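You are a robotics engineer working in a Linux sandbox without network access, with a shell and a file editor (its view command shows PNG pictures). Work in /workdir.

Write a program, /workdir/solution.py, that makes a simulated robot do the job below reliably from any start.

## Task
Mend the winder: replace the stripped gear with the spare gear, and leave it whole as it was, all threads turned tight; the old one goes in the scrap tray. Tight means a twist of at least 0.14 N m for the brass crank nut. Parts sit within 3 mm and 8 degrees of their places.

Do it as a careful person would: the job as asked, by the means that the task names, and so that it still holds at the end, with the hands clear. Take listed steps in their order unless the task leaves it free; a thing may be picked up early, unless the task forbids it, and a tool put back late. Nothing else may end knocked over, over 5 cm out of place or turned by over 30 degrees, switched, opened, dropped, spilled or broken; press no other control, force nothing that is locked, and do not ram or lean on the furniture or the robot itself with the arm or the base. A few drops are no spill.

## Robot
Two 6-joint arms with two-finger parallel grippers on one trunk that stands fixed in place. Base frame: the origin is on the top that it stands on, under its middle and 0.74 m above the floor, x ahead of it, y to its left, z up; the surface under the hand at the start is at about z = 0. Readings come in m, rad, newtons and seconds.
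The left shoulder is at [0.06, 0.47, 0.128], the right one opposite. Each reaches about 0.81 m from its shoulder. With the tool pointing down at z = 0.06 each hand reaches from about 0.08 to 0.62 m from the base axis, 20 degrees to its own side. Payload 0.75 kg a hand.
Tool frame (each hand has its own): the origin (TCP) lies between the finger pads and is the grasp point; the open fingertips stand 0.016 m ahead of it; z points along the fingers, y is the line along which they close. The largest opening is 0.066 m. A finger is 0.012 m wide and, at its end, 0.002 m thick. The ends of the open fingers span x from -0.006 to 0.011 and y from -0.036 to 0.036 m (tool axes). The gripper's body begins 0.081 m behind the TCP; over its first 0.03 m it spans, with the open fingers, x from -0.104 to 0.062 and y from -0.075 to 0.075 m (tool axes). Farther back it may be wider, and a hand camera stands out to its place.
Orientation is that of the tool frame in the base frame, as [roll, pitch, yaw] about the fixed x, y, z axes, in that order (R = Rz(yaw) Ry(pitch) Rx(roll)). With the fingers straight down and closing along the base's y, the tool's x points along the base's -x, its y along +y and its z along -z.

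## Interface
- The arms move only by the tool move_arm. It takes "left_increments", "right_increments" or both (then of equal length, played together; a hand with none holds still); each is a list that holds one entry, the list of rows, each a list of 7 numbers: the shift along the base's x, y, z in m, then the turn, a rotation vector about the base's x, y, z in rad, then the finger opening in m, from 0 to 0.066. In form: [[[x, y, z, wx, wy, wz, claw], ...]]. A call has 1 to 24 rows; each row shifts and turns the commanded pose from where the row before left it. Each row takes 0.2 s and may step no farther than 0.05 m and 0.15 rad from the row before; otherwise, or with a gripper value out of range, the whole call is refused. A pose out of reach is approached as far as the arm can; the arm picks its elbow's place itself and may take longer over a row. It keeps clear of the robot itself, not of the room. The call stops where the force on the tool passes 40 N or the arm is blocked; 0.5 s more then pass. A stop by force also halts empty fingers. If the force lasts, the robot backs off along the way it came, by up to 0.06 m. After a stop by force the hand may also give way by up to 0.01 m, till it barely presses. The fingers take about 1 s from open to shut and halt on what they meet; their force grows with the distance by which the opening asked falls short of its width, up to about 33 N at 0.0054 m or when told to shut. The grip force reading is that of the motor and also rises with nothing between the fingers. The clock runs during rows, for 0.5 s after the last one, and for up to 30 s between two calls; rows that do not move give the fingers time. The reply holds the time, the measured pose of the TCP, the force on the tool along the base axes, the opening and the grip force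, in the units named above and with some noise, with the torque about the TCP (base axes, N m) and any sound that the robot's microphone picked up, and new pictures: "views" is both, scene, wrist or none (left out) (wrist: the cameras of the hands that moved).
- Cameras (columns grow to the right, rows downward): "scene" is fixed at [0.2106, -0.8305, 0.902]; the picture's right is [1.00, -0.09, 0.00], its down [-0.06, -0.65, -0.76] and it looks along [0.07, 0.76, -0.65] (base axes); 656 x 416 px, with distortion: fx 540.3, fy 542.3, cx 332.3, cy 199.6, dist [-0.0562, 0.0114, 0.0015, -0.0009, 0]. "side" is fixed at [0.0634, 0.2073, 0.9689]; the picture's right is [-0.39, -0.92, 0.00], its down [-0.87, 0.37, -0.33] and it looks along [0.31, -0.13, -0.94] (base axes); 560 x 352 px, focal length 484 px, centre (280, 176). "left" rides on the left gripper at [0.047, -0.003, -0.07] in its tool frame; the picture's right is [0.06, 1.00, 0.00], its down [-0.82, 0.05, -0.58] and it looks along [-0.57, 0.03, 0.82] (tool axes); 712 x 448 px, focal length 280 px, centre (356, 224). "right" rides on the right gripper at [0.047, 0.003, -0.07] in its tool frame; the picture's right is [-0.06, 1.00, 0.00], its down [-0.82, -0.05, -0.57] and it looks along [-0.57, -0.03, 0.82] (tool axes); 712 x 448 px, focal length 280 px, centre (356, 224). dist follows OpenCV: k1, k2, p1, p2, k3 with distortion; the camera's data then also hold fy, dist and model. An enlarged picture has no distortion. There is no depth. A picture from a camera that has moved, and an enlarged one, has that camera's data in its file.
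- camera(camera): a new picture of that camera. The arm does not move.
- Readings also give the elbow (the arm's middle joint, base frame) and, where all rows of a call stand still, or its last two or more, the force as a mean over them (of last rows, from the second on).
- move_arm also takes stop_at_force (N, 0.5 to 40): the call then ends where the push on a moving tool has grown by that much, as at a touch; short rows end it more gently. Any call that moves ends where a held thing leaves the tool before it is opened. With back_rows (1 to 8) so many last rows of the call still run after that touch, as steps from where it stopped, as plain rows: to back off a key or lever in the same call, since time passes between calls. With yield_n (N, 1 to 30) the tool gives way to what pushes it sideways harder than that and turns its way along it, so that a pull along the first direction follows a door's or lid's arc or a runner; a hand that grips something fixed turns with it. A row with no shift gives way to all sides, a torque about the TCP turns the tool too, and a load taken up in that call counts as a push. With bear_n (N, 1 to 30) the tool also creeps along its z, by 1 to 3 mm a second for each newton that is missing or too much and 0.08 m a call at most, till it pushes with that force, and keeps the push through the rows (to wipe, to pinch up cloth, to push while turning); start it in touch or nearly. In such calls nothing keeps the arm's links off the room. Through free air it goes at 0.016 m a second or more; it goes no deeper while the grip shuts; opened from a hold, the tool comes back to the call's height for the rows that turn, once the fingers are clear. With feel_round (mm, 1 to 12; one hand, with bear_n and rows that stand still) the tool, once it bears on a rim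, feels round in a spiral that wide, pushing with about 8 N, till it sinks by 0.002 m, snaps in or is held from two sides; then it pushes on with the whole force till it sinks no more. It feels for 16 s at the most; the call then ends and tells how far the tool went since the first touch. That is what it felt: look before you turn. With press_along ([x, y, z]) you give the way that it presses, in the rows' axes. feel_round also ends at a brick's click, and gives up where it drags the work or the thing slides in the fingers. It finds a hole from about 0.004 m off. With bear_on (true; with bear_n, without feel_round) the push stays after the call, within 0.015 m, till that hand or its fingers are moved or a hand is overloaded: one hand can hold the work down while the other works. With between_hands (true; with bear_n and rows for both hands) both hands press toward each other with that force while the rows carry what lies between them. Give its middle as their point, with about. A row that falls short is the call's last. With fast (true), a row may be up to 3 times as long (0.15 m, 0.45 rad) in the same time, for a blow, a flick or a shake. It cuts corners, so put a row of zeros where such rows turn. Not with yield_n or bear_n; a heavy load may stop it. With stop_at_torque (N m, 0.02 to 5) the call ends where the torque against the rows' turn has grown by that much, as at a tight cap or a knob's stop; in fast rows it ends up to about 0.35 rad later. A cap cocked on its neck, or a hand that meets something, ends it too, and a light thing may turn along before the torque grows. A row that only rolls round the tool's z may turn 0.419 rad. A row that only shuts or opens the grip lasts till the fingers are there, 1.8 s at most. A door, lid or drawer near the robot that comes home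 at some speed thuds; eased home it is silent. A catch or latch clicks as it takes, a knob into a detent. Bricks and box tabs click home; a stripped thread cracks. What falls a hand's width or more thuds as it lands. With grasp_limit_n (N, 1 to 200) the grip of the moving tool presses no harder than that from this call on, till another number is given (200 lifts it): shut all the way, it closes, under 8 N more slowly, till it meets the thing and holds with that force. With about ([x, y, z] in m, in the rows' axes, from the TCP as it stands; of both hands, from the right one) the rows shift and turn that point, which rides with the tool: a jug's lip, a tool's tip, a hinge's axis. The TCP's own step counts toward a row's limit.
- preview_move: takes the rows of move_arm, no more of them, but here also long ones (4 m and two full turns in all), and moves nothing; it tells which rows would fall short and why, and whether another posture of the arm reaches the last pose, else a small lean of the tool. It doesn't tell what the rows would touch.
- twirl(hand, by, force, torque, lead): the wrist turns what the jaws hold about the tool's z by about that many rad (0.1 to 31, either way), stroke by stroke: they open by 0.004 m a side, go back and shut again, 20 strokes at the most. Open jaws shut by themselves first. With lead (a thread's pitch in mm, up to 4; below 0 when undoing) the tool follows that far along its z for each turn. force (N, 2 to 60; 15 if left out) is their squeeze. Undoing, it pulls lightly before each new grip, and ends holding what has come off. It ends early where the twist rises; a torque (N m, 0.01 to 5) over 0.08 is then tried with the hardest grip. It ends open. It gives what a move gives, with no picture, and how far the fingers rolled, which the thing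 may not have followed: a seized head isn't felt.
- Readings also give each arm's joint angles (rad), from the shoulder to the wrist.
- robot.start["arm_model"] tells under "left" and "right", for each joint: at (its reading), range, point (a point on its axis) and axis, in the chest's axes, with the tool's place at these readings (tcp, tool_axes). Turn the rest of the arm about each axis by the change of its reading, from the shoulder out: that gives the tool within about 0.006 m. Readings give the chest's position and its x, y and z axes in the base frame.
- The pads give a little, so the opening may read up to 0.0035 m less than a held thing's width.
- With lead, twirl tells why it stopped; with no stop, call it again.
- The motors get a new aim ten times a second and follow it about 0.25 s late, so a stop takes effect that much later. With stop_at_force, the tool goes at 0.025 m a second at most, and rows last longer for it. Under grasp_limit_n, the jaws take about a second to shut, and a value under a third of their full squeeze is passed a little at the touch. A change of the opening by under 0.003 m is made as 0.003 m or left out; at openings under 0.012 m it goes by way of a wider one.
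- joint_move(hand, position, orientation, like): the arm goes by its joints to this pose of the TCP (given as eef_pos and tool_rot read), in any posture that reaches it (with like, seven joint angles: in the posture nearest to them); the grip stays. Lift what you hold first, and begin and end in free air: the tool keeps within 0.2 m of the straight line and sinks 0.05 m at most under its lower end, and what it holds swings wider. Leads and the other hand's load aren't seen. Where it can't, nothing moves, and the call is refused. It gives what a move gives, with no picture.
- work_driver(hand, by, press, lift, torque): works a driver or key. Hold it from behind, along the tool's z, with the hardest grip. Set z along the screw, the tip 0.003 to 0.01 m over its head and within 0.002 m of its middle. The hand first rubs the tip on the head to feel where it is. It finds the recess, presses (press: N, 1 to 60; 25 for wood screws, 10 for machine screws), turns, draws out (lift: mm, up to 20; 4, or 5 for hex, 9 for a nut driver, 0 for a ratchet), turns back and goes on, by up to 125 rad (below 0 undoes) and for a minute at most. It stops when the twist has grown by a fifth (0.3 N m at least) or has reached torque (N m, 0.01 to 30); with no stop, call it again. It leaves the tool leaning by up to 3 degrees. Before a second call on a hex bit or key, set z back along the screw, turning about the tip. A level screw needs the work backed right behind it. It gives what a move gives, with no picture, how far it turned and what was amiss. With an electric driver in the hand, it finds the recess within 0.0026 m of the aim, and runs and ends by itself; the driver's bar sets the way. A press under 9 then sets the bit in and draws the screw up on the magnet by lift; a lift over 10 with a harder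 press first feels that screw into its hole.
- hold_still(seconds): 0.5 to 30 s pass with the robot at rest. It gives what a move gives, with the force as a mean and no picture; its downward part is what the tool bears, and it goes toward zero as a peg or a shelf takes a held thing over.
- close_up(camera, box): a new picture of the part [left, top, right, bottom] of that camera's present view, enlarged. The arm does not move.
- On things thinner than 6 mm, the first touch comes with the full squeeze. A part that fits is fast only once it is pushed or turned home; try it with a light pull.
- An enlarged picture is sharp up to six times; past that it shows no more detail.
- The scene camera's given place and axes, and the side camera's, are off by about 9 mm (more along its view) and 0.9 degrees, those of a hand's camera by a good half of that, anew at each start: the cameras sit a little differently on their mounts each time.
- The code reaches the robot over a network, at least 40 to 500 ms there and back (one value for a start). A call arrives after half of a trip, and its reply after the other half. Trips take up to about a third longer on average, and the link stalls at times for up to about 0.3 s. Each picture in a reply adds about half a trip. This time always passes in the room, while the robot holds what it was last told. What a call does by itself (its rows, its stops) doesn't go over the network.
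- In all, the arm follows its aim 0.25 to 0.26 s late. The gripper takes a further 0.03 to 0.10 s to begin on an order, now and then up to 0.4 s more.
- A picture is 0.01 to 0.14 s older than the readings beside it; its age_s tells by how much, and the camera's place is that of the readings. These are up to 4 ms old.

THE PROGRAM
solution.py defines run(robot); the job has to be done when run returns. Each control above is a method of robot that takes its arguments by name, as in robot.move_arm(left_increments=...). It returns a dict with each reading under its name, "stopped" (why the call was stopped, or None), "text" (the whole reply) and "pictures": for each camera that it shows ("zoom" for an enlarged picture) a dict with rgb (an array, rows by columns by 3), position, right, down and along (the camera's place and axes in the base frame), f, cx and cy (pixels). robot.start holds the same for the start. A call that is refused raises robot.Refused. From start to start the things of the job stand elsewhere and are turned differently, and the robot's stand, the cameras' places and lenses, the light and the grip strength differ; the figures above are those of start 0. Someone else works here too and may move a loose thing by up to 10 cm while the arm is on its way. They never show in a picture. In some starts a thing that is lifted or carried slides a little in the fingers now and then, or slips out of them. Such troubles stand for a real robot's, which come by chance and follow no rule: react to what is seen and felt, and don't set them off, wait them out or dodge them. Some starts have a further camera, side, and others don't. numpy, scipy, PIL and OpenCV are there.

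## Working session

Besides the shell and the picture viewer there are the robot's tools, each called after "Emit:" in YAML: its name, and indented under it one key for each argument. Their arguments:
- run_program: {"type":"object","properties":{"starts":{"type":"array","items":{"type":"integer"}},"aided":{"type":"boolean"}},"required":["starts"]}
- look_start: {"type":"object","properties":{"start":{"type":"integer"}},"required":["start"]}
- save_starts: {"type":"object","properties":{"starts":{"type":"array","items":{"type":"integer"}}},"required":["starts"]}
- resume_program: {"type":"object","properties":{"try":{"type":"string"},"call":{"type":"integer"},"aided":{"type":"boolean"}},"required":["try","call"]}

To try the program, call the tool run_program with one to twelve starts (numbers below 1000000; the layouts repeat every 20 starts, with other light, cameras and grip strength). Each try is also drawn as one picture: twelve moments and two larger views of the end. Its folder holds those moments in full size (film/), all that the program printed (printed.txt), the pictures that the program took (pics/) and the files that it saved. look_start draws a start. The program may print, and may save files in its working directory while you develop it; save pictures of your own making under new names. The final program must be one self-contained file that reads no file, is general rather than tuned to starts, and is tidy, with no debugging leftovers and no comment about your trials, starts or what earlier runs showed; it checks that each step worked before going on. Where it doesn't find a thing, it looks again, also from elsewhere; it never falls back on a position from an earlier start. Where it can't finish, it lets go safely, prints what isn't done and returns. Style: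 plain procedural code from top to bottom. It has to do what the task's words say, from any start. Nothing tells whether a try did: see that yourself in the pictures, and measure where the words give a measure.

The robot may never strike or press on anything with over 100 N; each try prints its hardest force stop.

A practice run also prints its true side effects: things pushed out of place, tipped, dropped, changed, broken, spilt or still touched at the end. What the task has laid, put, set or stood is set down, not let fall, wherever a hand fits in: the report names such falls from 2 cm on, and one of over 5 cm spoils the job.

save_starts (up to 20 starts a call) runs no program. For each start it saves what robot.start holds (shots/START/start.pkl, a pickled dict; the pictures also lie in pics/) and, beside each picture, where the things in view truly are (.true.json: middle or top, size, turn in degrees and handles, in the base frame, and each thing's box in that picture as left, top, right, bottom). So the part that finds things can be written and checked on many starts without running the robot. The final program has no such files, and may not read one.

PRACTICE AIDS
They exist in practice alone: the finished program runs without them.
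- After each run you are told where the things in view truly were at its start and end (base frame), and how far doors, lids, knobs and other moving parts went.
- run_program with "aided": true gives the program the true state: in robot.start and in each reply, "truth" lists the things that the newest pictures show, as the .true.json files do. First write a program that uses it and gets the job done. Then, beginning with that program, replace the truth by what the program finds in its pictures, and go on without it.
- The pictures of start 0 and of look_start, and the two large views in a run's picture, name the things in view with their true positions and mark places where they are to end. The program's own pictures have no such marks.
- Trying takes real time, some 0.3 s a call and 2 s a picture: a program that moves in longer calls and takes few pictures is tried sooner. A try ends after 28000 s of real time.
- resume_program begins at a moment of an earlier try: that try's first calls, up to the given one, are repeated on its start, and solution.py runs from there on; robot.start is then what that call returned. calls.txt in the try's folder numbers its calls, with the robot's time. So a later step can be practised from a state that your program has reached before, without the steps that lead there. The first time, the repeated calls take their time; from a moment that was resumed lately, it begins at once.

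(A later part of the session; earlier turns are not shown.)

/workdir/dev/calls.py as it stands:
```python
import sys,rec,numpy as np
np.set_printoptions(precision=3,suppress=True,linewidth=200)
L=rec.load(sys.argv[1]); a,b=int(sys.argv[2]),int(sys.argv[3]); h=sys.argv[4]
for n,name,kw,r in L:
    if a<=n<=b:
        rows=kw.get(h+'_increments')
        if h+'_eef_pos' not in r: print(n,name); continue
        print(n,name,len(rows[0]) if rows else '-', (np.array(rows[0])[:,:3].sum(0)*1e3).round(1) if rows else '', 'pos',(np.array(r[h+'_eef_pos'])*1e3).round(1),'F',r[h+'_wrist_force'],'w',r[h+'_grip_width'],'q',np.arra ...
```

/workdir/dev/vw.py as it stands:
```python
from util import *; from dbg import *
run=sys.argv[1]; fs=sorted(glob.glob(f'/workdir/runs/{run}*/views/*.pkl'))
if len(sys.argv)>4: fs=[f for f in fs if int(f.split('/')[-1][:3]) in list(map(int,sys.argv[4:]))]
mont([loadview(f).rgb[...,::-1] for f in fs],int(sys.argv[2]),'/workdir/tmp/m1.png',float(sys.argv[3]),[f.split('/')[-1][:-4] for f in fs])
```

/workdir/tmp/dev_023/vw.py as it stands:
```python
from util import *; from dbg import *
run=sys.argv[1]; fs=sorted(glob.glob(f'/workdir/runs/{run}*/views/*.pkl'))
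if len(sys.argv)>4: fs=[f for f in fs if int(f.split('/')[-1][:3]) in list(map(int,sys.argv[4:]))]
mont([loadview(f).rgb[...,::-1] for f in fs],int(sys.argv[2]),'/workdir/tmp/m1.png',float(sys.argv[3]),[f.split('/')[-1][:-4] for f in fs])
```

```bash
cd /workdir/dev; cat p2_arm.py; python3 vw.py 031_start36 2 1 30 31 37 38
```

```text
from p1_geom import *
from dbg import note, keep, mm, checkpoint, stat
#---8<---

# ---------------------------------------------------------------- the arms
# The motors' readings are some millimetres and degrees off. Every hand picture that shows the grid refines a
# linear model of that error. Each joint sags under the arm's weight and stops short of its command by its
# friction; the commands make up for both, and end in the middle of the friction's band, where nothing creeps.

JOINTS = [0, 1, 3, 4, 5, 6]
TIP = upright(0.0, 0.0, 0.016)
WIDE = 0.066
WRIST = 0.216
LINK = 0.303
LONGEST = 0.592
FRICTION = np.array([2.8, 10, 4.3, 2.3, 3.8, 3.3]) * 1e-3
SCATTER = np.array([0.6] * 3 + [2.0] * 3) * 1e-3
SAG = np.array([0, 0.052, 0.02, 0, 0, 0])
ERROR_SIZE = np.array([0.025] * 6 + [0.002] * 3 + [0.01] * 3 + [0.008] * 3 + [0.008] * 3 + [0.04] * 4)
ERROR_DRIFT = np.array([0] * 6 + [1e-4] * 3 + [4e-4] * 3 + [0] * 10)


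def tool_reading(reply, name):
    return pose(Rotation.from_euler('xyz', reply[name + '_tool_rot']).as_matrix(), reply[name + '_eef_pos'])


def make_arm(robot, name, mat):
    start = robot.start
    model, chest = start['arm_model'][name], pose(np.transpose(start['chest axes']), start['chest position'])
    tool = pose(chest[:3, :3] @ np.transpose(model['tool_axes']), apply(chest, model['tcp']))
    arm = Record(robot=robot, name=name, mat=mat, zero=np.array(model['at'])[JOINTS], zero_tool=tool,
                 limits=np.array(model['range'])[JOINTS], points=apply(chest, model['point'])[JOINTS],
                 axes=unit(np.array(model['axis'])[JOINTS] @ chest[:3, :3].T),
                 claw=WIDE, error=np.zeros(len(ERROR_SIZE)), sightings=[], held=None, hold=None, width=0.0,
                 mount=inv(tool_reading(start, name)) @ given_pose(start['pictures'][name]))
    take_readings(arm, start)
    arm.command = chain(arm, at_rest(arm, arm.q))[0]
    return arm


def chain(arm, q):
    """The tool's pose as read at these joint angles, and each joint's place and axis."""
    T, points, axes = np.eye(4), [], []
    for point, axis, rot in zip(arm.points, arm.axes, turn(arm.axes * (q - arm.zero)[:, None])):
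        points.append(apply(T, point))
        axes.append(T[:3, :3] @ axis)
        T = T @ pose(rot, point - rot @ point)
    return T @ arm.zero_tool, np.array(points), np.array(axes)


def jacobian(points, axes, at):
    return np.vstack([np.cross(axes, at - points).T, axes.T])


def at_rest(arm, q):
    """The joint command under which the arm would rest at q if it had no friction."""
    _, points, axes = chain(arm, q)
    return q - SAG * np.sum(np.cross(points[4] - points, -UP) * axes, 1)


def friction_at(arm, q):
    """How far each joint stops short of its command; that grows with its load."""
    return FRICTION + 0.4 * np.abs(at_rest(arm, q) - q)


def error_terms(T, points, axes):
    """How the grip's pose answers to joint offsets, the hand's and the stand's seat, and the links' sag."""
    J, rot, none = jacobian(points, axes, T[:3, 3]), T[:3, :3], np.zeros((3, 3))
    lever = np.sum(np.cross((points[4] + T[:3, 3]) / 2 - points, -UP) * axes, 1)
    return np.hstack([J, np.block([[rot, none], [none, rot]]), np.eye(6)[:, :3],
                      jacobian(np.zeros((3, 3)), np.eye(3), T[:3, 3]), (J * lever)[:, 1:5]])


def true_grip(arm, q):
    T, points, axes = chain(arm, q)
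    T = T @ TIP
    return moved(T, error_terms(T, points, axes) @ arm.error), points, axes


def solve_joints(arm, goal, q, forward=true_grip):
    """Joint angles near q that bring the grip (or, with forward=chain, the tool as read) to the goal."""
    for _ in range(60):
        T, points, axes = forward(arm, q)
        miss, J = gap(goal, T), jacobian(points, axes, T[:3, 3])
        if np.abs(miss).max() < 2e-5:
            break
        step = np.linalg.solve(J.T @ J + 1e-5 * np.eye(6), J.T @ miss)
        q = q + step * min(1.0, 0.3 / np.abs(step).max())
    return q


def take_readings(arm, reply):
    arm.q = solve_joints(arm, tool_reading(reply, arm.name), np.array(reply[arm.name + '_joint angles'])[JOINTS], chain)
    arm.opening = reply[arm.name + '_grip_width']


def grip_pose(arm):
    return true_grip(arm, arm.q)[0]


def learn_error(arm, q, camera, covariance):
    T, points, axes = chain(arm, q)
    T, seen = T @ TIP, camera @ arm.grip
    lever = np.eye(6)
    lever[:3, 3:] = np.cross(np.eye(3), seen[:3, 3] - camera[:3, 3]).T
    noise = lever @ covariance @ lever.T + np.diag([1.5e-4] * 3 + [8e-4] * 3) ** 2
    terms, doubt = error_terms(T, points, axes), arm.doubt + np.diag(ERROR_DRIFT ** 2)
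    spread, news = terms @ doubt @ terms.T + noise, gap(seen, T) - terms @ arm.error
    if news @ np.linalg.solve(spread, news) > 400:
        arm.doubt = doubt + np.diag(10 * ERROR_DRIFT) ** 2
        return False
    gain = doubt @ terms.T @ np.linalg.inv(spread)
    arm.error, arm.doubt = arm.error + gain @ news, doubt - gain @ terms @ doubt
    return True


def hand_view(arm, reply):
    """The hand camera's picture in a reply, with the camera's true pose."""
    picture = reply['pictures'][arm.name]
    view = make_view(picture, grip_pose(arm) @ inv(arm.grip), arm.opening, arm.grip)
    found = grid_pose(view, arm.mat.phase)
    if found is not None:
        arm.sightings.append((arm.q, *found))
        if learn_error(arm, arm.q, *found):
            sharp = np.diag(found[1])[:3].max() < 3e-4 ** 2
            view.T, view.exact = found[0] if sharp else grip_pose(arm) @ inv(arm.grip), True
    view.given = given_pose(picture)
    return view


def look(arm):
    view = hand_view(arm, send(arm, [arm.command], views='wrist'))
    if arm.held is not None:
        arm.held.T = view.T @ arm.grip @ arm.hold
    keep(view)  #DEV
    return view


def enlarge(arm, view, point, size):
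    """An enlarged picture of what lies within size of the point, the hand not having moved since the view."""
    h, w = view.rgb.shape[:2]
    half = np.array([w / h, 1.0]) * np.clip(view.f * size / apply(inv(view.T), point)[2], h / 12, h / 2.2)
    middle = np.clip(project(view, point), half, np.array([w, h]) - half)
    box = [int(round(v)) for v in np.r_[middle - half, middle + half]]
    picture = arm.robot.close_up(camera=arm.name, box=box)['pictures']['zoom']
    return keep(make_view(picture, view.T @ inv(view.given) @ given_pose(picture), view.opening, view.grip))  #DEV
    return make_view(picture, view.T @ inv(view.given) @ given_pose(picture), view.opening, view.grip)


def send(arm, commands, claws=None, **options):
    """Play these commanded tool poses, one a row."""
    claws = [arm.claw] * len(commands) if claws is None else claws
    rows, previous = [], arm.command
    for command, claw in zip(commands, claws):
        step = gap(command, previous)
        rolling = norm(step[:3]) < 1e-6 and norm(np.cross(step[3:], command[:3, 2])) < 1e-4
        parts = int(max(norm(step[:3]) / 0.048, norm(step[3:]) / (0.41 if rolling else 0.145))) + 1
        for left in range(parts, 0, -1):
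            row = (step / parts if rolling else gap(command, arm.command) / left)
            row = np.r_[row[:3].round(4), row[3:].round(3)]
            rows.append([*map(float, row), float(np.clip(claw, 0, WIDE))])
            arm.command = moved(arm.command, row)
        previous = command
    arm.claw = claws[-1]
    for first in range(0, len(rows), 24):
        reply = arm.robot.move_arm(**{arm.name + '_increments': [rows[first:first + 24]]}, **options)
        take_readings(arm, reply)
        if reply['stopped']:
            arm.command = chain(arm, at_rest(arm, arm.q))[0]
            if 'stop_at_torque' in options and 'torque' in reply['stopped']:
                return reply
            raise Mishap(f'the {arm.name} arm was stopped: {reply["stopped"]}')
        if arm.held is not None and arm.opening < arm.width - 0.005:
            raise Mishap(f'the {arm.held.name} has left the fingers')
    return reply


def span(arm, T):
    """How far the wrist lies from the shoulder in this grip pose, or in each of these."""
    return np.linalg.norm(T[..., :3, 3] - WRIST * T[..., :3, 2] - arm.points[1], axis=-1)


def bearing(arm, T):
    return np.arctan2(T[..., 1, 3] - arm.points[1][1], T[..., 0, 3] - arm.points[1][0])


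def twist(arm, T):
    """The last joint's turn in this grip pose."""
    return wrap(heading_of(T) - bearing(arm, T))


def within_reach(arm, T):
    """The pose, leaning outward if the arm would be too short for it."""
    axis = np.cross(T[:3, 3] - arm.points[1], UP)
    for lean in np.arange(0, 0.7, 0.004):
        leaning = pose(turn(unit(axis) * lean) @ T[:3, :3], T[:3, 3])
        if span(arm, leaning) < LONGEST:
            return leaning
    raise Failed(f'the {arm.name} arm cannot reach {T[:3, 3].round(2)}')


def line_of_poses(arm, start, goal, step):
    """Poses along the straight line to the goal, turning the way that the last joint allows."""
    spin = wrap(bearing(arm, goal) - bearing(arm, start)) + twist(arm, goal) - twist(arm, start)
    rest = gap(goal, pose(turn(UP * spin) @ start[:3, :3], start[:3, 3]))
    count = int(max(norm(rest[:3]) / step, (abs(spin) + norm(rest[3:])) / min(0.13, 12 * step))) + 1
    return np.array([pose(turn(UP * spin * (s - 1)) @ turn(rest[3:] * s) @ turn(UP * spin) @ start[:3, :3],
                          start[:3, 3] + s * rest[:3]) for s in np.arange(1, count + 1) / count])


def follow(arm, path, learn=True, relax=True, dwell=1, least=0.001, **options):
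    """Take the joints along the path, and from where they end learn how far the command has drifted."""
    mark, way, orders = path[0], np.zeros(6), []
    for i, q in enumerate(path[1:]):
        ahead = path[min(i + 3, len(path) - 1)] - mark
        going = np.abs(ahead) > least
        way = np.where(going, np.sign(ahead), way)
        if i == 0:
            orders.append(at_rest(arm, mark) + way * friction_at(arm, mark))
        mark = np.where(going, q, mark)
        orders.append(at_rest(arm, mark) + way * friction_at(arm, mark))
    orders += orders[-1:] * dwell + [at_rest(arm, mark)] * relax
    reply = send(arm, [chain(arm, order)[0] for order in orders], **options)
    stat(arm, path, mark, way, learn, relax, dwell)  #DEV
    if learn:
        miss, went = arm.q - mark, (arm.q - path[0]) * way
        band = np.where(way == 0, friction_at(arm, mark), 0)
        drift = np.where((way == 0) | (went > 0.002), 0.5, 0.8) * (miss - np.clip(miss, -band, band))
        arm.command = chain(arm, orders[-1] + drift)[0]
    return reply


def move(arm, goal, step=0.025, **options):
    """Take the grip straight to the goal, by at most step a row."""
    path = [arm.q]
    for T in line_of_poses(arm, grip_pose(arm), goal, step):
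        path.append(solve_joints(arm, within_reach(arm, T), path[-1]))
    return follow(arm, np.array(path), **options)


def settle(arm, goal, across=0.0006, angle=0.015):
    """Bring the grip about this near to the goal, stirring as few joints as will do."""
    goal = within_reach(arm, goal)
    for attempt in range(12):
        allowed = np.array([across, across, 0.001] + [angle] * 3) * (1 + 0.12 * max(attempt - 2, 0))
        T, points, axes = true_grip(arm, arm.q)
        miss, J = gap(goal, T) / allowed, jacobian(points, axes, T[:3, 3])
        if max(norm(miss[:2]), abs(miss[2]), norm(miss[3:])) < 1:
            break
        if attempt > 1 and T[2, 3] > goal[2, 3] + 0.005:
            raise Mishap(f'something is in the way of the {arm.name} hand')
        scatter, best = np.linalg.solve(J, np.diag(SCATTER)), None
        for used in map(np.array, itertools.product((False, True), repeat=6)):
            A = J * used / allowed[:, None]
            change = np.linalg.solve(A.T @ A + np.eye(6), A.T @ miss)
            left = np.abs(miss - A @ change)
            cost = np.sum((A @ scatter) ** 2) + np.sum(left ** 2) + 60 * np.sum(np.maximum(left - 0.55, 0))
            if used.any() and (best is None or cost < best[0]):
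                best = cost, change
        follow(arm, np.array([arm.q, arm.q + best[1]]), least=1e-5)
    note('  settled', attempt, mm(gap(grip_pose(arm), goal)))  #DEV


def swing(arm, q, dz):
    """The joint angles after the shoulder alone has raised the grip by dz."""
    T, points, axes = true_grip(arm, q)
    return q + np.eye(6)[1] * dz / jacobian(points, axes, T[:3, 3])[2, 1]


def over(arm, goal, height):
    """The pose from which the shoulder alone lowers the grip by height to the goal."""
    return true_grip(arm, swing(arm, solve_joints(arm, within_reach(arm, goal), arm.q), height))[0]


def dip(arm, angle=0.022, wiggle=0.0):
    """Lower the grip by the shoulder alone, which presses gently and straight; tells whether it went."""
    before, step = arm.q, unit(swing(arm, arm.q, -0.01) - arm.q) * angle
    rolls = np.outer([0.5, 1, 0.8, 0.1, -0.6, -1, -0.7, 0] if wiggle else [], wiggle * np.eye(6)[5])
    follow(arm, before + np.vstack([np.linspace(0 * step, step, 4), step + rolls]), learn=False, least=1e-5)
    note('  dip', angle, wiggle, round((arm.q - before) @ step / angle ** 2, 2), round(grip_pose(arm)[2, 3] * 1e3, 1))  #DEV
    return (arm.q - before) @ step > 0.3 * angle ** 2


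def set_fingers(arm, opening, **options):
    return send(arm, [arm.command] * 2, [opening] * 2, **options)


def find_fingers(arm, views):
    """Find the fingers in these views of the hand's camera, and learn the arm's error anew."""
    arm.grip, share = fit_grip(views, inv(arm.mount) @ TIP)
    note('fingers', arm.name, round(share, 2), mm(gap(arm.grip, inv(arm.mount) @ TIP)))  #DEV
    arm.error, arm.doubt = np.zeros(len(ERROR_SIZE)), np.diag(ERROR_SIZE ** 2)
    for sighting in arm.sightings:
        learn_error(arm, *sighting)
    for view in views:
        view.grip = arm.grip
    return share


def calibrate_hands(arms):
    """Find each hand's fingers in its camera, and tie the mat's grid to the base frame."""
    waves = np.zeros(2, complex)
    for arm in arms:
        picture = arm.robot.start['pictures'][arm.name]
        find_fingers(arm, [make_view(picture, np.eye(4), arm.opening)])
        view = make_view(picture, grip_pose(arm) @ inv(arm.grip))
        found = grid_pose(view, np.zeros(2))
        if found is not None:
            waves += np.exp(2j * np.pi / GRID * gap(grip_pose(arm), found[0] @ arm.grip)[:2])
    arms[0].mat.phase = np.angle(waves) * GRID / (2 * np.pi)
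    return [hand_view(arm, arm.robot.start) for arm in arms]
```

View /workdir/tmp/m1.png

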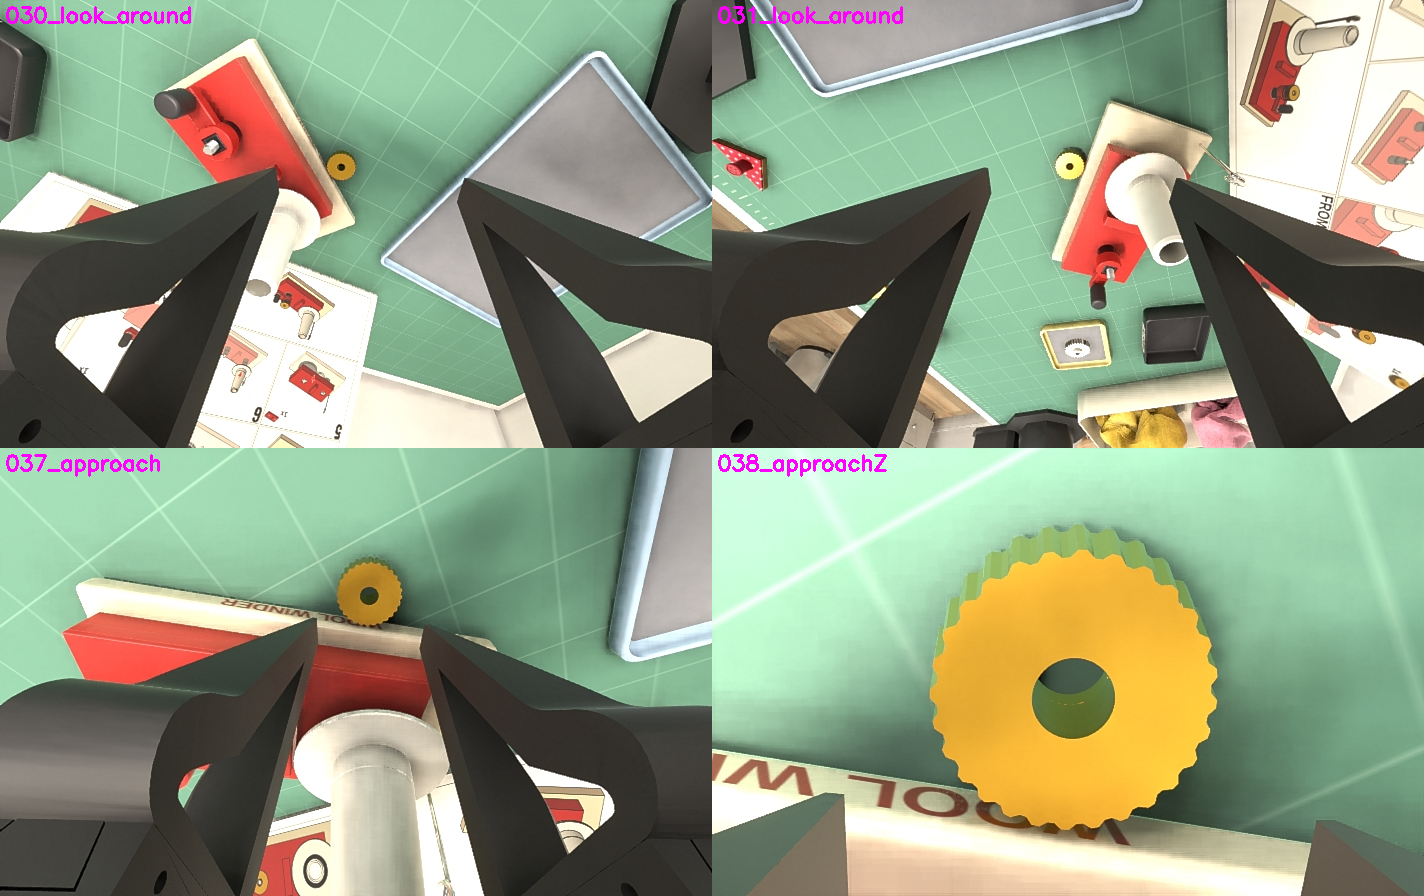

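```bash
cd /workdir
cd dev; python3 calls.py 031_start36 158 168 left; cat vw.py; cat dbg.py
```

```text
158 close_up
159 move_arm 11 [67.  28.   0.2] pos [348.5 192.2 217.2] F [-3.4, 3.8, -6.2] w 0.0377 q [0.73  0.12  1.457 0.073 1.538 0.243] 
160 move_arm 11 [   4.3   -2.3 -150.8] pos [350.7 189.6  68. ] F [3.7, -4.6, 0.3] w 0.0377 q [0.735 0.248 1.799 0.073 1.068 0.244] 
161 move_arm 1 [0. 0. 0.] pos [350.7 189.7  68. ] F [2.1, -3.0, 0.7] w 0.0377 q [0.735 0.248 1.799 0.073 1.068 0.244] 
162 close_up
163 move_arm 3 [ -3.    2.4 -21.4] pos [349.4 191.2  53.7] F [1.1, -2.4, 6.9] w 0.0377 q [0.735 0.265 1.824 0.073 1.03  0.243] 
164 move_arm 7 [  3.1  -1.7 -23.2] pos [356.1 187.3  37.9] F [3.3, -2.2, 12.3] w 0.0377 q [0.737 0.288 1.852 0.068 0.93  0.244] 
165 move_arm 4 [-3.   2.9 -8. ] pos [356.  187.4  37.4] F [0.4, -0.5, 18.5] w 0.0377 q [0.737 0.29  1.854 0.066 0.93  0.246] 
166 move_arm 4 [ -5.    3.9 -12.1] pos [355.9 187.2  37. ] F [0.3, 0.9, 28.5] w 0.0377 q [0.738 0.29  1.854 0.063 0.93  0.253] 
167 move_arm 9 [-0.6 -1.3 48.3] pos [340.  199.   50.2] F [-7.4, 7.4, -4.6] w 0.0377 q [0.738 0.271 1.831 0.068 1.077 0.251] 
168 move_arm 3 [-7.2  4.8 19.7] pos [333.2 204.3  60.7] F [-0.2, 0.8, -9.3] w 0.0377 q [0.738 0.26  1.81  0.07  1.161 0.253] 
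from util import *; from dbg import *
run=sys.argv[1]; fs=sorted(glob.glob(f'/workdir/runs/{run}*/views/*.pkl'))
if len(sys.argv)>4: fs=[f for f in fs if int(f.split('/')[-1][:3]) in list(map(int,sys.argv[4:]))]
mont([loadview(f).rgb[...,::-1] for f in fs],int(sys.argv[2]),'/workdir/tmp/m1.png',float(sys.argv[3]),[f.split('/')[-1][:-4] for f in fs])
"""dev helpers used inside runs"""
import pickle,os,numpy as np,cv2,time
from scipy.spatial.transform import Rotation
N=[0]; ROBOT=[None]; OUT=[None]; T0=time.time()
def note(*a):
    if ROBOT[0] is None: print(*a); return
    if OUT[0] is None: OUT[0]=open('out.txt','w')
    print(f'{ROBOT[0].n} v{N[0]}',*a,file=OUT[0],flush=True)
def mm(T):
    T=np.asarray(T)
    v=np.r_[T[:3,3]*1000,np.degrees(Rotation.from_matrix(T[:3,:3]).as_euler('xyz'))] if T.ndim==2 else np.r_[T[:3]*1000,np.degrees(T[3:])]
    return '['+' '.join(f'{x:.1f}' for x in v[:3])+' |'+''.join(f' {x:.1f}' for x in v[3:])+']'
def keep(view,tag=None):
    if ROBOT[0] is None: return view
    if tag is None:
        import inspect
        st=[f.function for f in inspect.stack(0)[1:6]]; tag=[f for f in st if f not in('look','enlarge','look_closely','sight_part')][0]+'Z'*(st[0]=='enlarge')
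    os.makedirs('views',exist_ok=True); N[0]+=1
    d={k:v for k,v in vars(view).items() if k!='soft'}
    d['rgb']=cv2.imencode('.png',d['rgb'])[1]
    if SHOP[0] is not None: d['things']={k:(v.T.copy(),v.place) for k,v in vars(SHOP[0]).items() if hasattr(v,'solids')}
    pickle.dump(d,open(f'views/{N[0]:03d}_{tag.replace(" ","")}.pkl','wb')); return view
SHOP=[None]
def loadview(path):
    from types import SimpleNamespace
    d=pickle.load(open(path,'rb'))
    if d['rgb'].ndim<3: d['rgb']=cv2.imdecode(d['rgb'],1)
    d['soft']=cv2.GaussianBlur(d['rgb'].astype(np.float32),(0,0),0.8)
    return SimpleNamespace(**d)
def checkpoint(shop,name):
    SHOP[0]=shop
    if ROBOT[0] is None: return
    note('==',name,f'sim {ROBOT[0].t:.0f} wall {time.time()-T0:.0f}')
    for a in shop.arms: a.robot=None
    shop.views=[]; pickle.dump((shop,name),open(f's{ROBOT[0].n}.pkl','wb'))
    for a in shop.arms: a.robot=ROBOT[0]
def restore(robot,path):
    """the saved shop, with the present shapes and facts"""
    from p4_parts import make_things
    shop,name=pickle.load(open(path,'rb'))
    for a in shop.arms: a.robot=robot; a.sightings=getattr(a,'sightings',[]); a.width=getattr(a,'width',0)
    for k,t in vars(make_things()).items():
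        if hasattr(shop,k): vars(getattr(shop,k)).update({f:v for f,v in vars(t).items() if f not in('T','place')})
        else: setattr(shop,k,t)
    SHOP[0]=shop
    return shop,name
def save_state(arms,extra=None,name='state'):
    pickle.dump(([{k:v for k,v in vars(a).items() if k!='robot'} for a in arms],extra),open(name+'.pkl','wb'))
def load_state(robot,path):
    from types import SimpleNamespace
    A,extra=pickle.load(open(path,'rb'))
    return [SimpleNamespace(robot=robot,**a) for a in A],extra

def stat(arm,path,mark,way,learn,relax,dwell):
    if ROBOT[0] is None: return
    import inspect
    with open('stat.pkl','ab') as f: pickle.dump(dict(n=ROBOT[0].n,arm=arm.name,q0=path[0],rows=len(path),mark=mark,way=way,q=arm.q,learn=learn,relax=relax,dwell=dwell,held=arm.held and arm.held.name,by=[x.function for x in inspect.stack(0)[2:5]]),f)
```

```bash
cd /workdir/runs; for r in 030_* 031_*; do echo "== $r: $(grep -c . $r/out.txt) $(tail -1 $r/out.txt)"; grep MISHAP $r/out.txt | grep -v "in the way" | cut -c1-110 | sed 's/the commanded.*//' ; grep check_hold $r/out.txt | awk '{s=$0; gsub(/[\[\]|]/," ",s); split(s,a," "); if (a[10]>1.5||a[10]<-1.5||a[12]>3||a[12]<-3) print "     slide",a[1],a[4],a[5],a[6],a[8],a[10],a[12]}'; done
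```

```text
== 030_start20: 536 822 v178 END sim 1347 wall 2422
445 v91 MISHAP the winder is not where it was
     slide 584 nut 0.89 0.91 1.2 -1.6 0.4
== 030_start22: 442 665 v158 END sim 1023 wall 1784
361 v87 MISHAP the cone is not where it was
     slide 507 nut 0.92 0.92 1.2 -1.8 0.7
     slide 515 nut 0.92 0.91 1.4 -2.0 1.0
== 030_start24: 449 703 v159 END sim 1243 wall 2213
== 030_start25: 415 544 v136 END sim 931 wall 1599
242 v54 MISHAP the stripped gear is not where it was
     slide 429 cone 0.44 0.77 -0.8 1.6 -0.3
== 030_start26: 449 687 v161 END sim 1106 wall 1905
     slide 161 nut 0.91 0.91 1.3 -1.7 1.3
     slide 442 nut 0.93 0.92 1.0 -1.6 1.2
== 030_start27: 357 526 v121 END sim 894 wall 1577
     slide 163 crank 0.73 0.96 -0.7 -0.6 -3.2
== 030_start29: 453 708 v161 END sim 1265 wall 2136
     slide 398 cone 0.58 0.63 -0.1 2.5 1.0
     slide 465 nut 0.91 0.91 1.3 -1.6 0.9
== 030_start31: 451 701 v161 END sim 1288 wall 2249
== 030_start32: 499 746 v175 END sim 1308 wall 2239
480 v119 MISHAP the nut has swung in the fingers
491 v121 MISHAP the nut lay askew in the fingers
     slide 396 cone 0.19 0.76 0.3 11.3 0.2
     slide 480 nut 0.45 0.95 2.3 -0.0 15.6
== 030_start33: 467 695 v174 END sim 1108 wall 2051
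368 v87 MISHAP the cone is not where it was
     slide 146 nut 0.86 0.85 1.4 -1.8 1.1
     slide 190 cone 0.43 0.81 0.1 3.1 0.1
     slide 357 cover 0.06 0.81 -1.0 5.4 -0.1
     slide 405 cone 0.56 0.69 0.0 1.6 0.7
     slide 468 nut 0.94 0.91 1.1 -1.6 0.4
== 031_start21: 411 574 v129 END sim 1084 wall 1763
== 031_start23: 407 556 v129 END sim 889 wall 1643
     slide 145 nut 0.88 0.87 1.3 -1.6 1.4
     slide 365 cone 0.36 0.63 -0.1 2.6 -0.0
     slide 423 nut 0.2 0.96 -1.3 4.6 -3.5
     slide 429 nut 0.89 0.93 1.2 -1.8 0.2
== 031_start28: 393 563 v123 END sim 921 wall 1612
     slide 435 nut 0.92 0.89 1.1 -1.6 1.1
== 031_start30: 392 558 v127 END sim 936 wall 1598
274 v66 MISHAP the cover is not where it was
     slide 165 crank 0.7 0.95 -0.7 -0.3 -3.1
     slide 424 nut 0.88 0.87 1.1 -1.6 0.8
== 031_start34: 414 572 v125 END sim 934 wall 1723
     slide 216 cover 0.35 0.93 -0.1 4.3 -0.1
     slide 327 cover 0.07 0.78 0.7 5.2 1.1
== 031_start35: 426 599 v129 END sim 926 wall 1646
439 v105 MISHAP the nut has swung in the fingers
448 v107 MISHAP the nut lay askew in the fingers
     slide 180 crank 0.69 0.96 -0.8 -0.4 -3.3
     slide 317 cover 0.32 0.72 0.0 5.4 0.2
     slide 439 nut 0.35 0.95 2.0 -0.9 16.5
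     slide 463 nut 0.93 0.92 1.4 -1.8 1.0
== 031_start36: 128 238 v52 END sim 436 wall 852
140 v27 MISHAP the left arm was stopped: stopped in row 11 (left hand): the held thing left the tool; the comm
196 v44 MISHAP the left arm was stopped: stopped in row 4 (left hand): the force on the tool passed its limit 
== 031_start37: 407 560 v129 END sim 915 wall 1638
     slide 146 nut 0.87 0.82 1.3 -1.6 1.1
     slide 332 cover 0.34 0.83 0.2 2.1 0.0
     slide 372 cone 0.31 0.66 0.1 3.2 -0.1
     slide 433 nut 0.93 0.92 1.1 -1.8 0.3
     slide 442 nut 0.94 0.92 1.1 -1.6 0.4
== 031_start38: 419 615 v139 END sim 1059 wall 1757
341 v78 MISHAP the cover is not where it was
     slide 484 nut 0.95 0.9 1.1 -1.6 1.1
== 031_start39: 557 768 v198 END sim 1483 wall 2442
446 v107 MISHAP the right arm was stopped: stopped in row 6 (right hand): the held thing left the tool; the co
488 v122 MISHAP the nut lay askew in the fingers
528 v137 MISHAP the nut lay askew in the fingers
569 v152 MISHAP the nut lay askew in the fingers
609 v167 MISHAP the nut lay askew in the fingers
     slide 356 cover 0.14 0.78 0.4 6.2 1.2
     slide 643 nut 0.21 0.93 1.8 1.1 3.4
== 031_start45: 420 593 v139 END sim 1008 wall 1782
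325 v78 MISHAP the cover is not where it was
     slide 466 nut 0.94 0.93 1.3 -1.8 0.9
     slide 471 nut 0.95 0.94 1.1 -1.7 0.1
```

```bash
cd /workdir/runs; for r in 031_*; do echo "== $r"; grep -A100 "== tighten" $r/out.txt | grep -E "stroke|nut height" | tail -6 | awk '{printf "%s | ", $3" "$4" "$5" "$6" "$7" "$8}'; echo; done; cat ../dev/x3.py ../dev/xlib.py ../dev/build.py
```

```text
== 031_start21
stroke -1.62 0.02 28.4 -1.585 False | stroke -1.62 -0.23 28.3 -0.538 True | nut height 0.08    | stroke -0.45 -0.27 28.4 -0.234 True | stroke -0.45 -0.3 28.3 -0.237 True | stroke -0.45 -0.28 28.3 -0.234 True | 
== 031_start23
stroke -1.62 0.1 28.3 -0.924 False | stroke -1.62 -0.23 28.5 -0.168 True | nut height -0.72    | stroke -0.45 -0.2 28.5 0.528 True | stroke -0.45 -0.27 28.5 0.475 True | stroke -0.45 -0.23 28.5 0.492 True | 
== 031_start28
stroke -1.62 -0.01 28.1 -1.555 False | stroke -1.62 -0.27 28.4 -0.633 True | nut height -0.29    | stroke -0.45 -0.07 28.1 -0.367 True | stroke -0.45 -0.19 28.6 -0.025 True | stroke -0.45 0.3 28.3 -0.34 False | 
== 031_start30
stroke -1.62 0.03 28.5 1.091 False | stroke -1.62 -0.1 28.5 0.761 True | nut height -0.36    | stroke -0.45 -0.29 28.5 -0.113 True | stroke -0.45 -0.25 28.5 -0.392 True | stroke -0.45 -0.22 28.1 -0.161 True | 
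== 031_start34
stroke -1.62 0.1 28.2 -1.208 False | stroke -1.62 -0.33 28.2 -1.126 True | nut height 0.28    | stroke -0.45 -0.25 28.6 0.262 True | stroke -0.45 -0.26 28.6 0.237 True | stroke -0.45 -0.22 28.6 0.275 True | 
== 031_start35
stroke -1.62 0.02 28.4 0.999 False | stroke -1.62 -0.27 28.3 0.894 True | nut height 0.39    | stroke -0.45 -0.23 28.3 -0.225 True | stroke -0.45 -0.29 28.4 -0.339 True | stroke -0.45 -0.18 28.3 -0.472 True | 
== 031_start36

== 031_start37
stroke -1.62 0.05 28.2 -0.962 False | stroke -1.62 -0.19 28.5 -0.358 True | nut height -0.1    | stroke -0.45 -0.2 28.5 0.544 True | stroke -0.45 -0.22 28.5 0.582 True | stroke -0.45 -0.17 28.8 0.579 True | 
== 031_start38
stroke -1.62 0.07 28.3 -1.23 False | stroke -1.62 -0.28 28.3 -1.207 True | nut height -0.63    | stroke -0.45 -0.26 28.3 0.292 True | stroke -0.45 -0.2 28.3 0.237 True | stroke -0.45 -0.18 28.3 0.251 True | 
== 031_start39
stroke -1.62 -0.02 28.5 -0.391 False | stroke -1.62 -0.31 28.5 -1.172 True | nut height 0.5    | stroke -0.45 -0.26 28.5 -1.899 True | stroke -0.45 -0.22 28.5 -1.904 True | stroke -0.45 -0.22 28.3 -1.879 True | 
== 031_start45
stroke -1.62 0.03 28.5 -1.235 False | stroke -1.62 -0.03 28.2 -0.343 True | nut height 0.23    | stroke -0.45 -0.11 28.2 -0.048 True | stroke -0.45 -0.23 28.2 0.175 True | stroke -0.45 -0.18 28.2 0.175 True | 

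def topple(shop, arm, item, lean, more, height, xy, headings=None):
    """dev: take the upright part by its stem with a lean, turn it and let go"""
    hs=ROUND if headings is None else headings
    c=np.array([item.stem[0],0,item.stem[1]+0.002])
    gs=np.array([fingers_down(c,h,lean)@upright(-0.003,0,0.002) for h in hs])
    g=gs[np.argmin(awkwardness(arm,room_around(shop,[item]),item.T@gs,item.opening))]
    approach(shop,arm,item,g); pick_up(shop,arm,item,item.stem[2])
    lie=fingers_down(np.zeros(3),0.0,more)@arm.hold; lie[2,3]-=apply(lie,part_points(item))[:,2].min()
    lie=raised(lie,max(height,0.004-headroom((lie@inv(arm.hold))[None],hand_points(0.04))[0]))
    Ts=np.array([upright(*xy,0,y)@lie for y in ROUND]); T=Ts[np.argmin(awkwardness(arm,room_around(shop),Ts@inv(arm.hold),0.04))]
    travel(shop,arm,T@inv(arm.hold)); note('DROP',item.name,mm(T))
    let_go(arm,'bench',T); shop.lost=item

def mend(shop, arm, item):
    try:
        recover(shop); checkpoint(shop,'found '+item.name); persist(shop,carry,arm,item,park)
    except Failed as e: note('FAILED',e); item.place=None; shop.lost=None
def run(robot):
    robot=rec.Rec(robot,335); shop,_=restore(robot,'/workdir/runs/027_start8/s335.pkl'); arm=shop.arms[0]
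    for item,*a in ((shop.crank,0.7,-0.7,0.002,(0.37,0.12),[np.pi/2,-np.pi/2]),(shop.nut,-0.65,1.4,0.002,(0.37,0.16)),(shop.cone,-0.75,0.85,0.002,(0.37,0.14))):
        checkpoint(shop,'topple '+item.name); persist(shop,topple,arm,item,*a); mend(shop,arm,item)
    checkpoint(shop,'end')

def topple(shop, arm, item, lean, more, height, xy, headings=None):
    """dev: take the upright part by its stem with a lean, turn it and let go"""
    hs=ROUND if headings is None else headings
    c=np.array([item.stem[0],0,item.stem[1]+0.002])
    gs=np.array([fingers_down(c,h,lean)@upright(-0.003,0,0.002) for h in hs])
    g=gs[np.argmin(awkwardness(arm,room_around(shop,[item]),item.T@gs,item.opening))]
    approach(shop,arm,item,g); pick_up(shop,arm,item,item.stem[2])
    lie=fingers_down(np.zeros(3),0.0,more)@arm.hold; lie[2,3]-=apply(lie,part_points(item))[:,2].min()
    lie=raised(lie,max(height,0.004-headroom((lie@inv(arm.hold))[None],hand_points(0.04))[0]))
    Ts=np.array([upright(*xy,0,y)@lie for y in ROUND]); T=Ts[np.argmin(awkwardness(arm,room_around(shop),Ts@inv(arm.hold),0.04))]
    travel(shop,arm,T@inv(arm.hold)); note('DROP',item.name,mm(T))
    let_go(arm,'bench',T); shop.lost=item

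def mend(shop, arm, item):
    try:
        recover(shop); checkpoint(shop,'found '+item.name); persist(shop,carry,arm,item,park)
    except Failed as e: note('FAILED',e); item.place=None; shop.lost=None
"""build.py final | dev [checkpoint.pkl [steps]] : writes ../solution.py"""
import sys,glob,re
mode=sys.argv[1]; out=''
for f in sorted(glob.glob('/workdir/dev/p[1-9]_*.py')):
    if 'old' in f: continue
    t=open(f).read(); out+=t.split('#---8<---\n')[1] if '#---8<---' in t else t
    out+='\n'
out=out.rstrip()+'\n'
if mode=='final':
    out=''.join(l for l in out.splitlines(True) if '#DEV' not in l)
else:
    out="import sys; sys.path.insert(0,'/workdir/dev')\nfrom dbg import note,keep,mm,checkpoint,restore,stat\nimport dbg,rec,traceback\n"+out
    if len(sys.argv)>2 and sys.argv[2].endswith('.py'):
        out+=open(sys.argv[2]).read()
    elif len(sys.argv)>2:
        n=int(re.search(r's(\d+)\.pkl',sys.argv[2]).group(1)); count=int(sys.argv[3]) if len(sys.argv)>3 else 99
        out+=f'''
def run(robot):
    robot=rec.Rec(robot,{n}); shop,first=restore(robot,{sys.argv[2]!r})
    steps=steps_of(shop); k=[s[0] for s in steps].index(first)
    for name,*step in steps[k:k+{count}]:
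        checkpoint(shop,name); persist(shop,*step)
    checkpoint(shop,'end')
    if {count}==99:
        for arm in shop.arms: withdraw(shop,arm)
'''
    else:
        out+='''
_run=run
def run(robot):
    robot=rec.Rec(robot); _run(robot); note('END',f'sim {robot.t:.0f} wall {dbg.time.time()-dbg.T0:.0f}')
'''
open('/workdir/solution.py','w').write(out); print(len(out.splitlines()),'lines')
```

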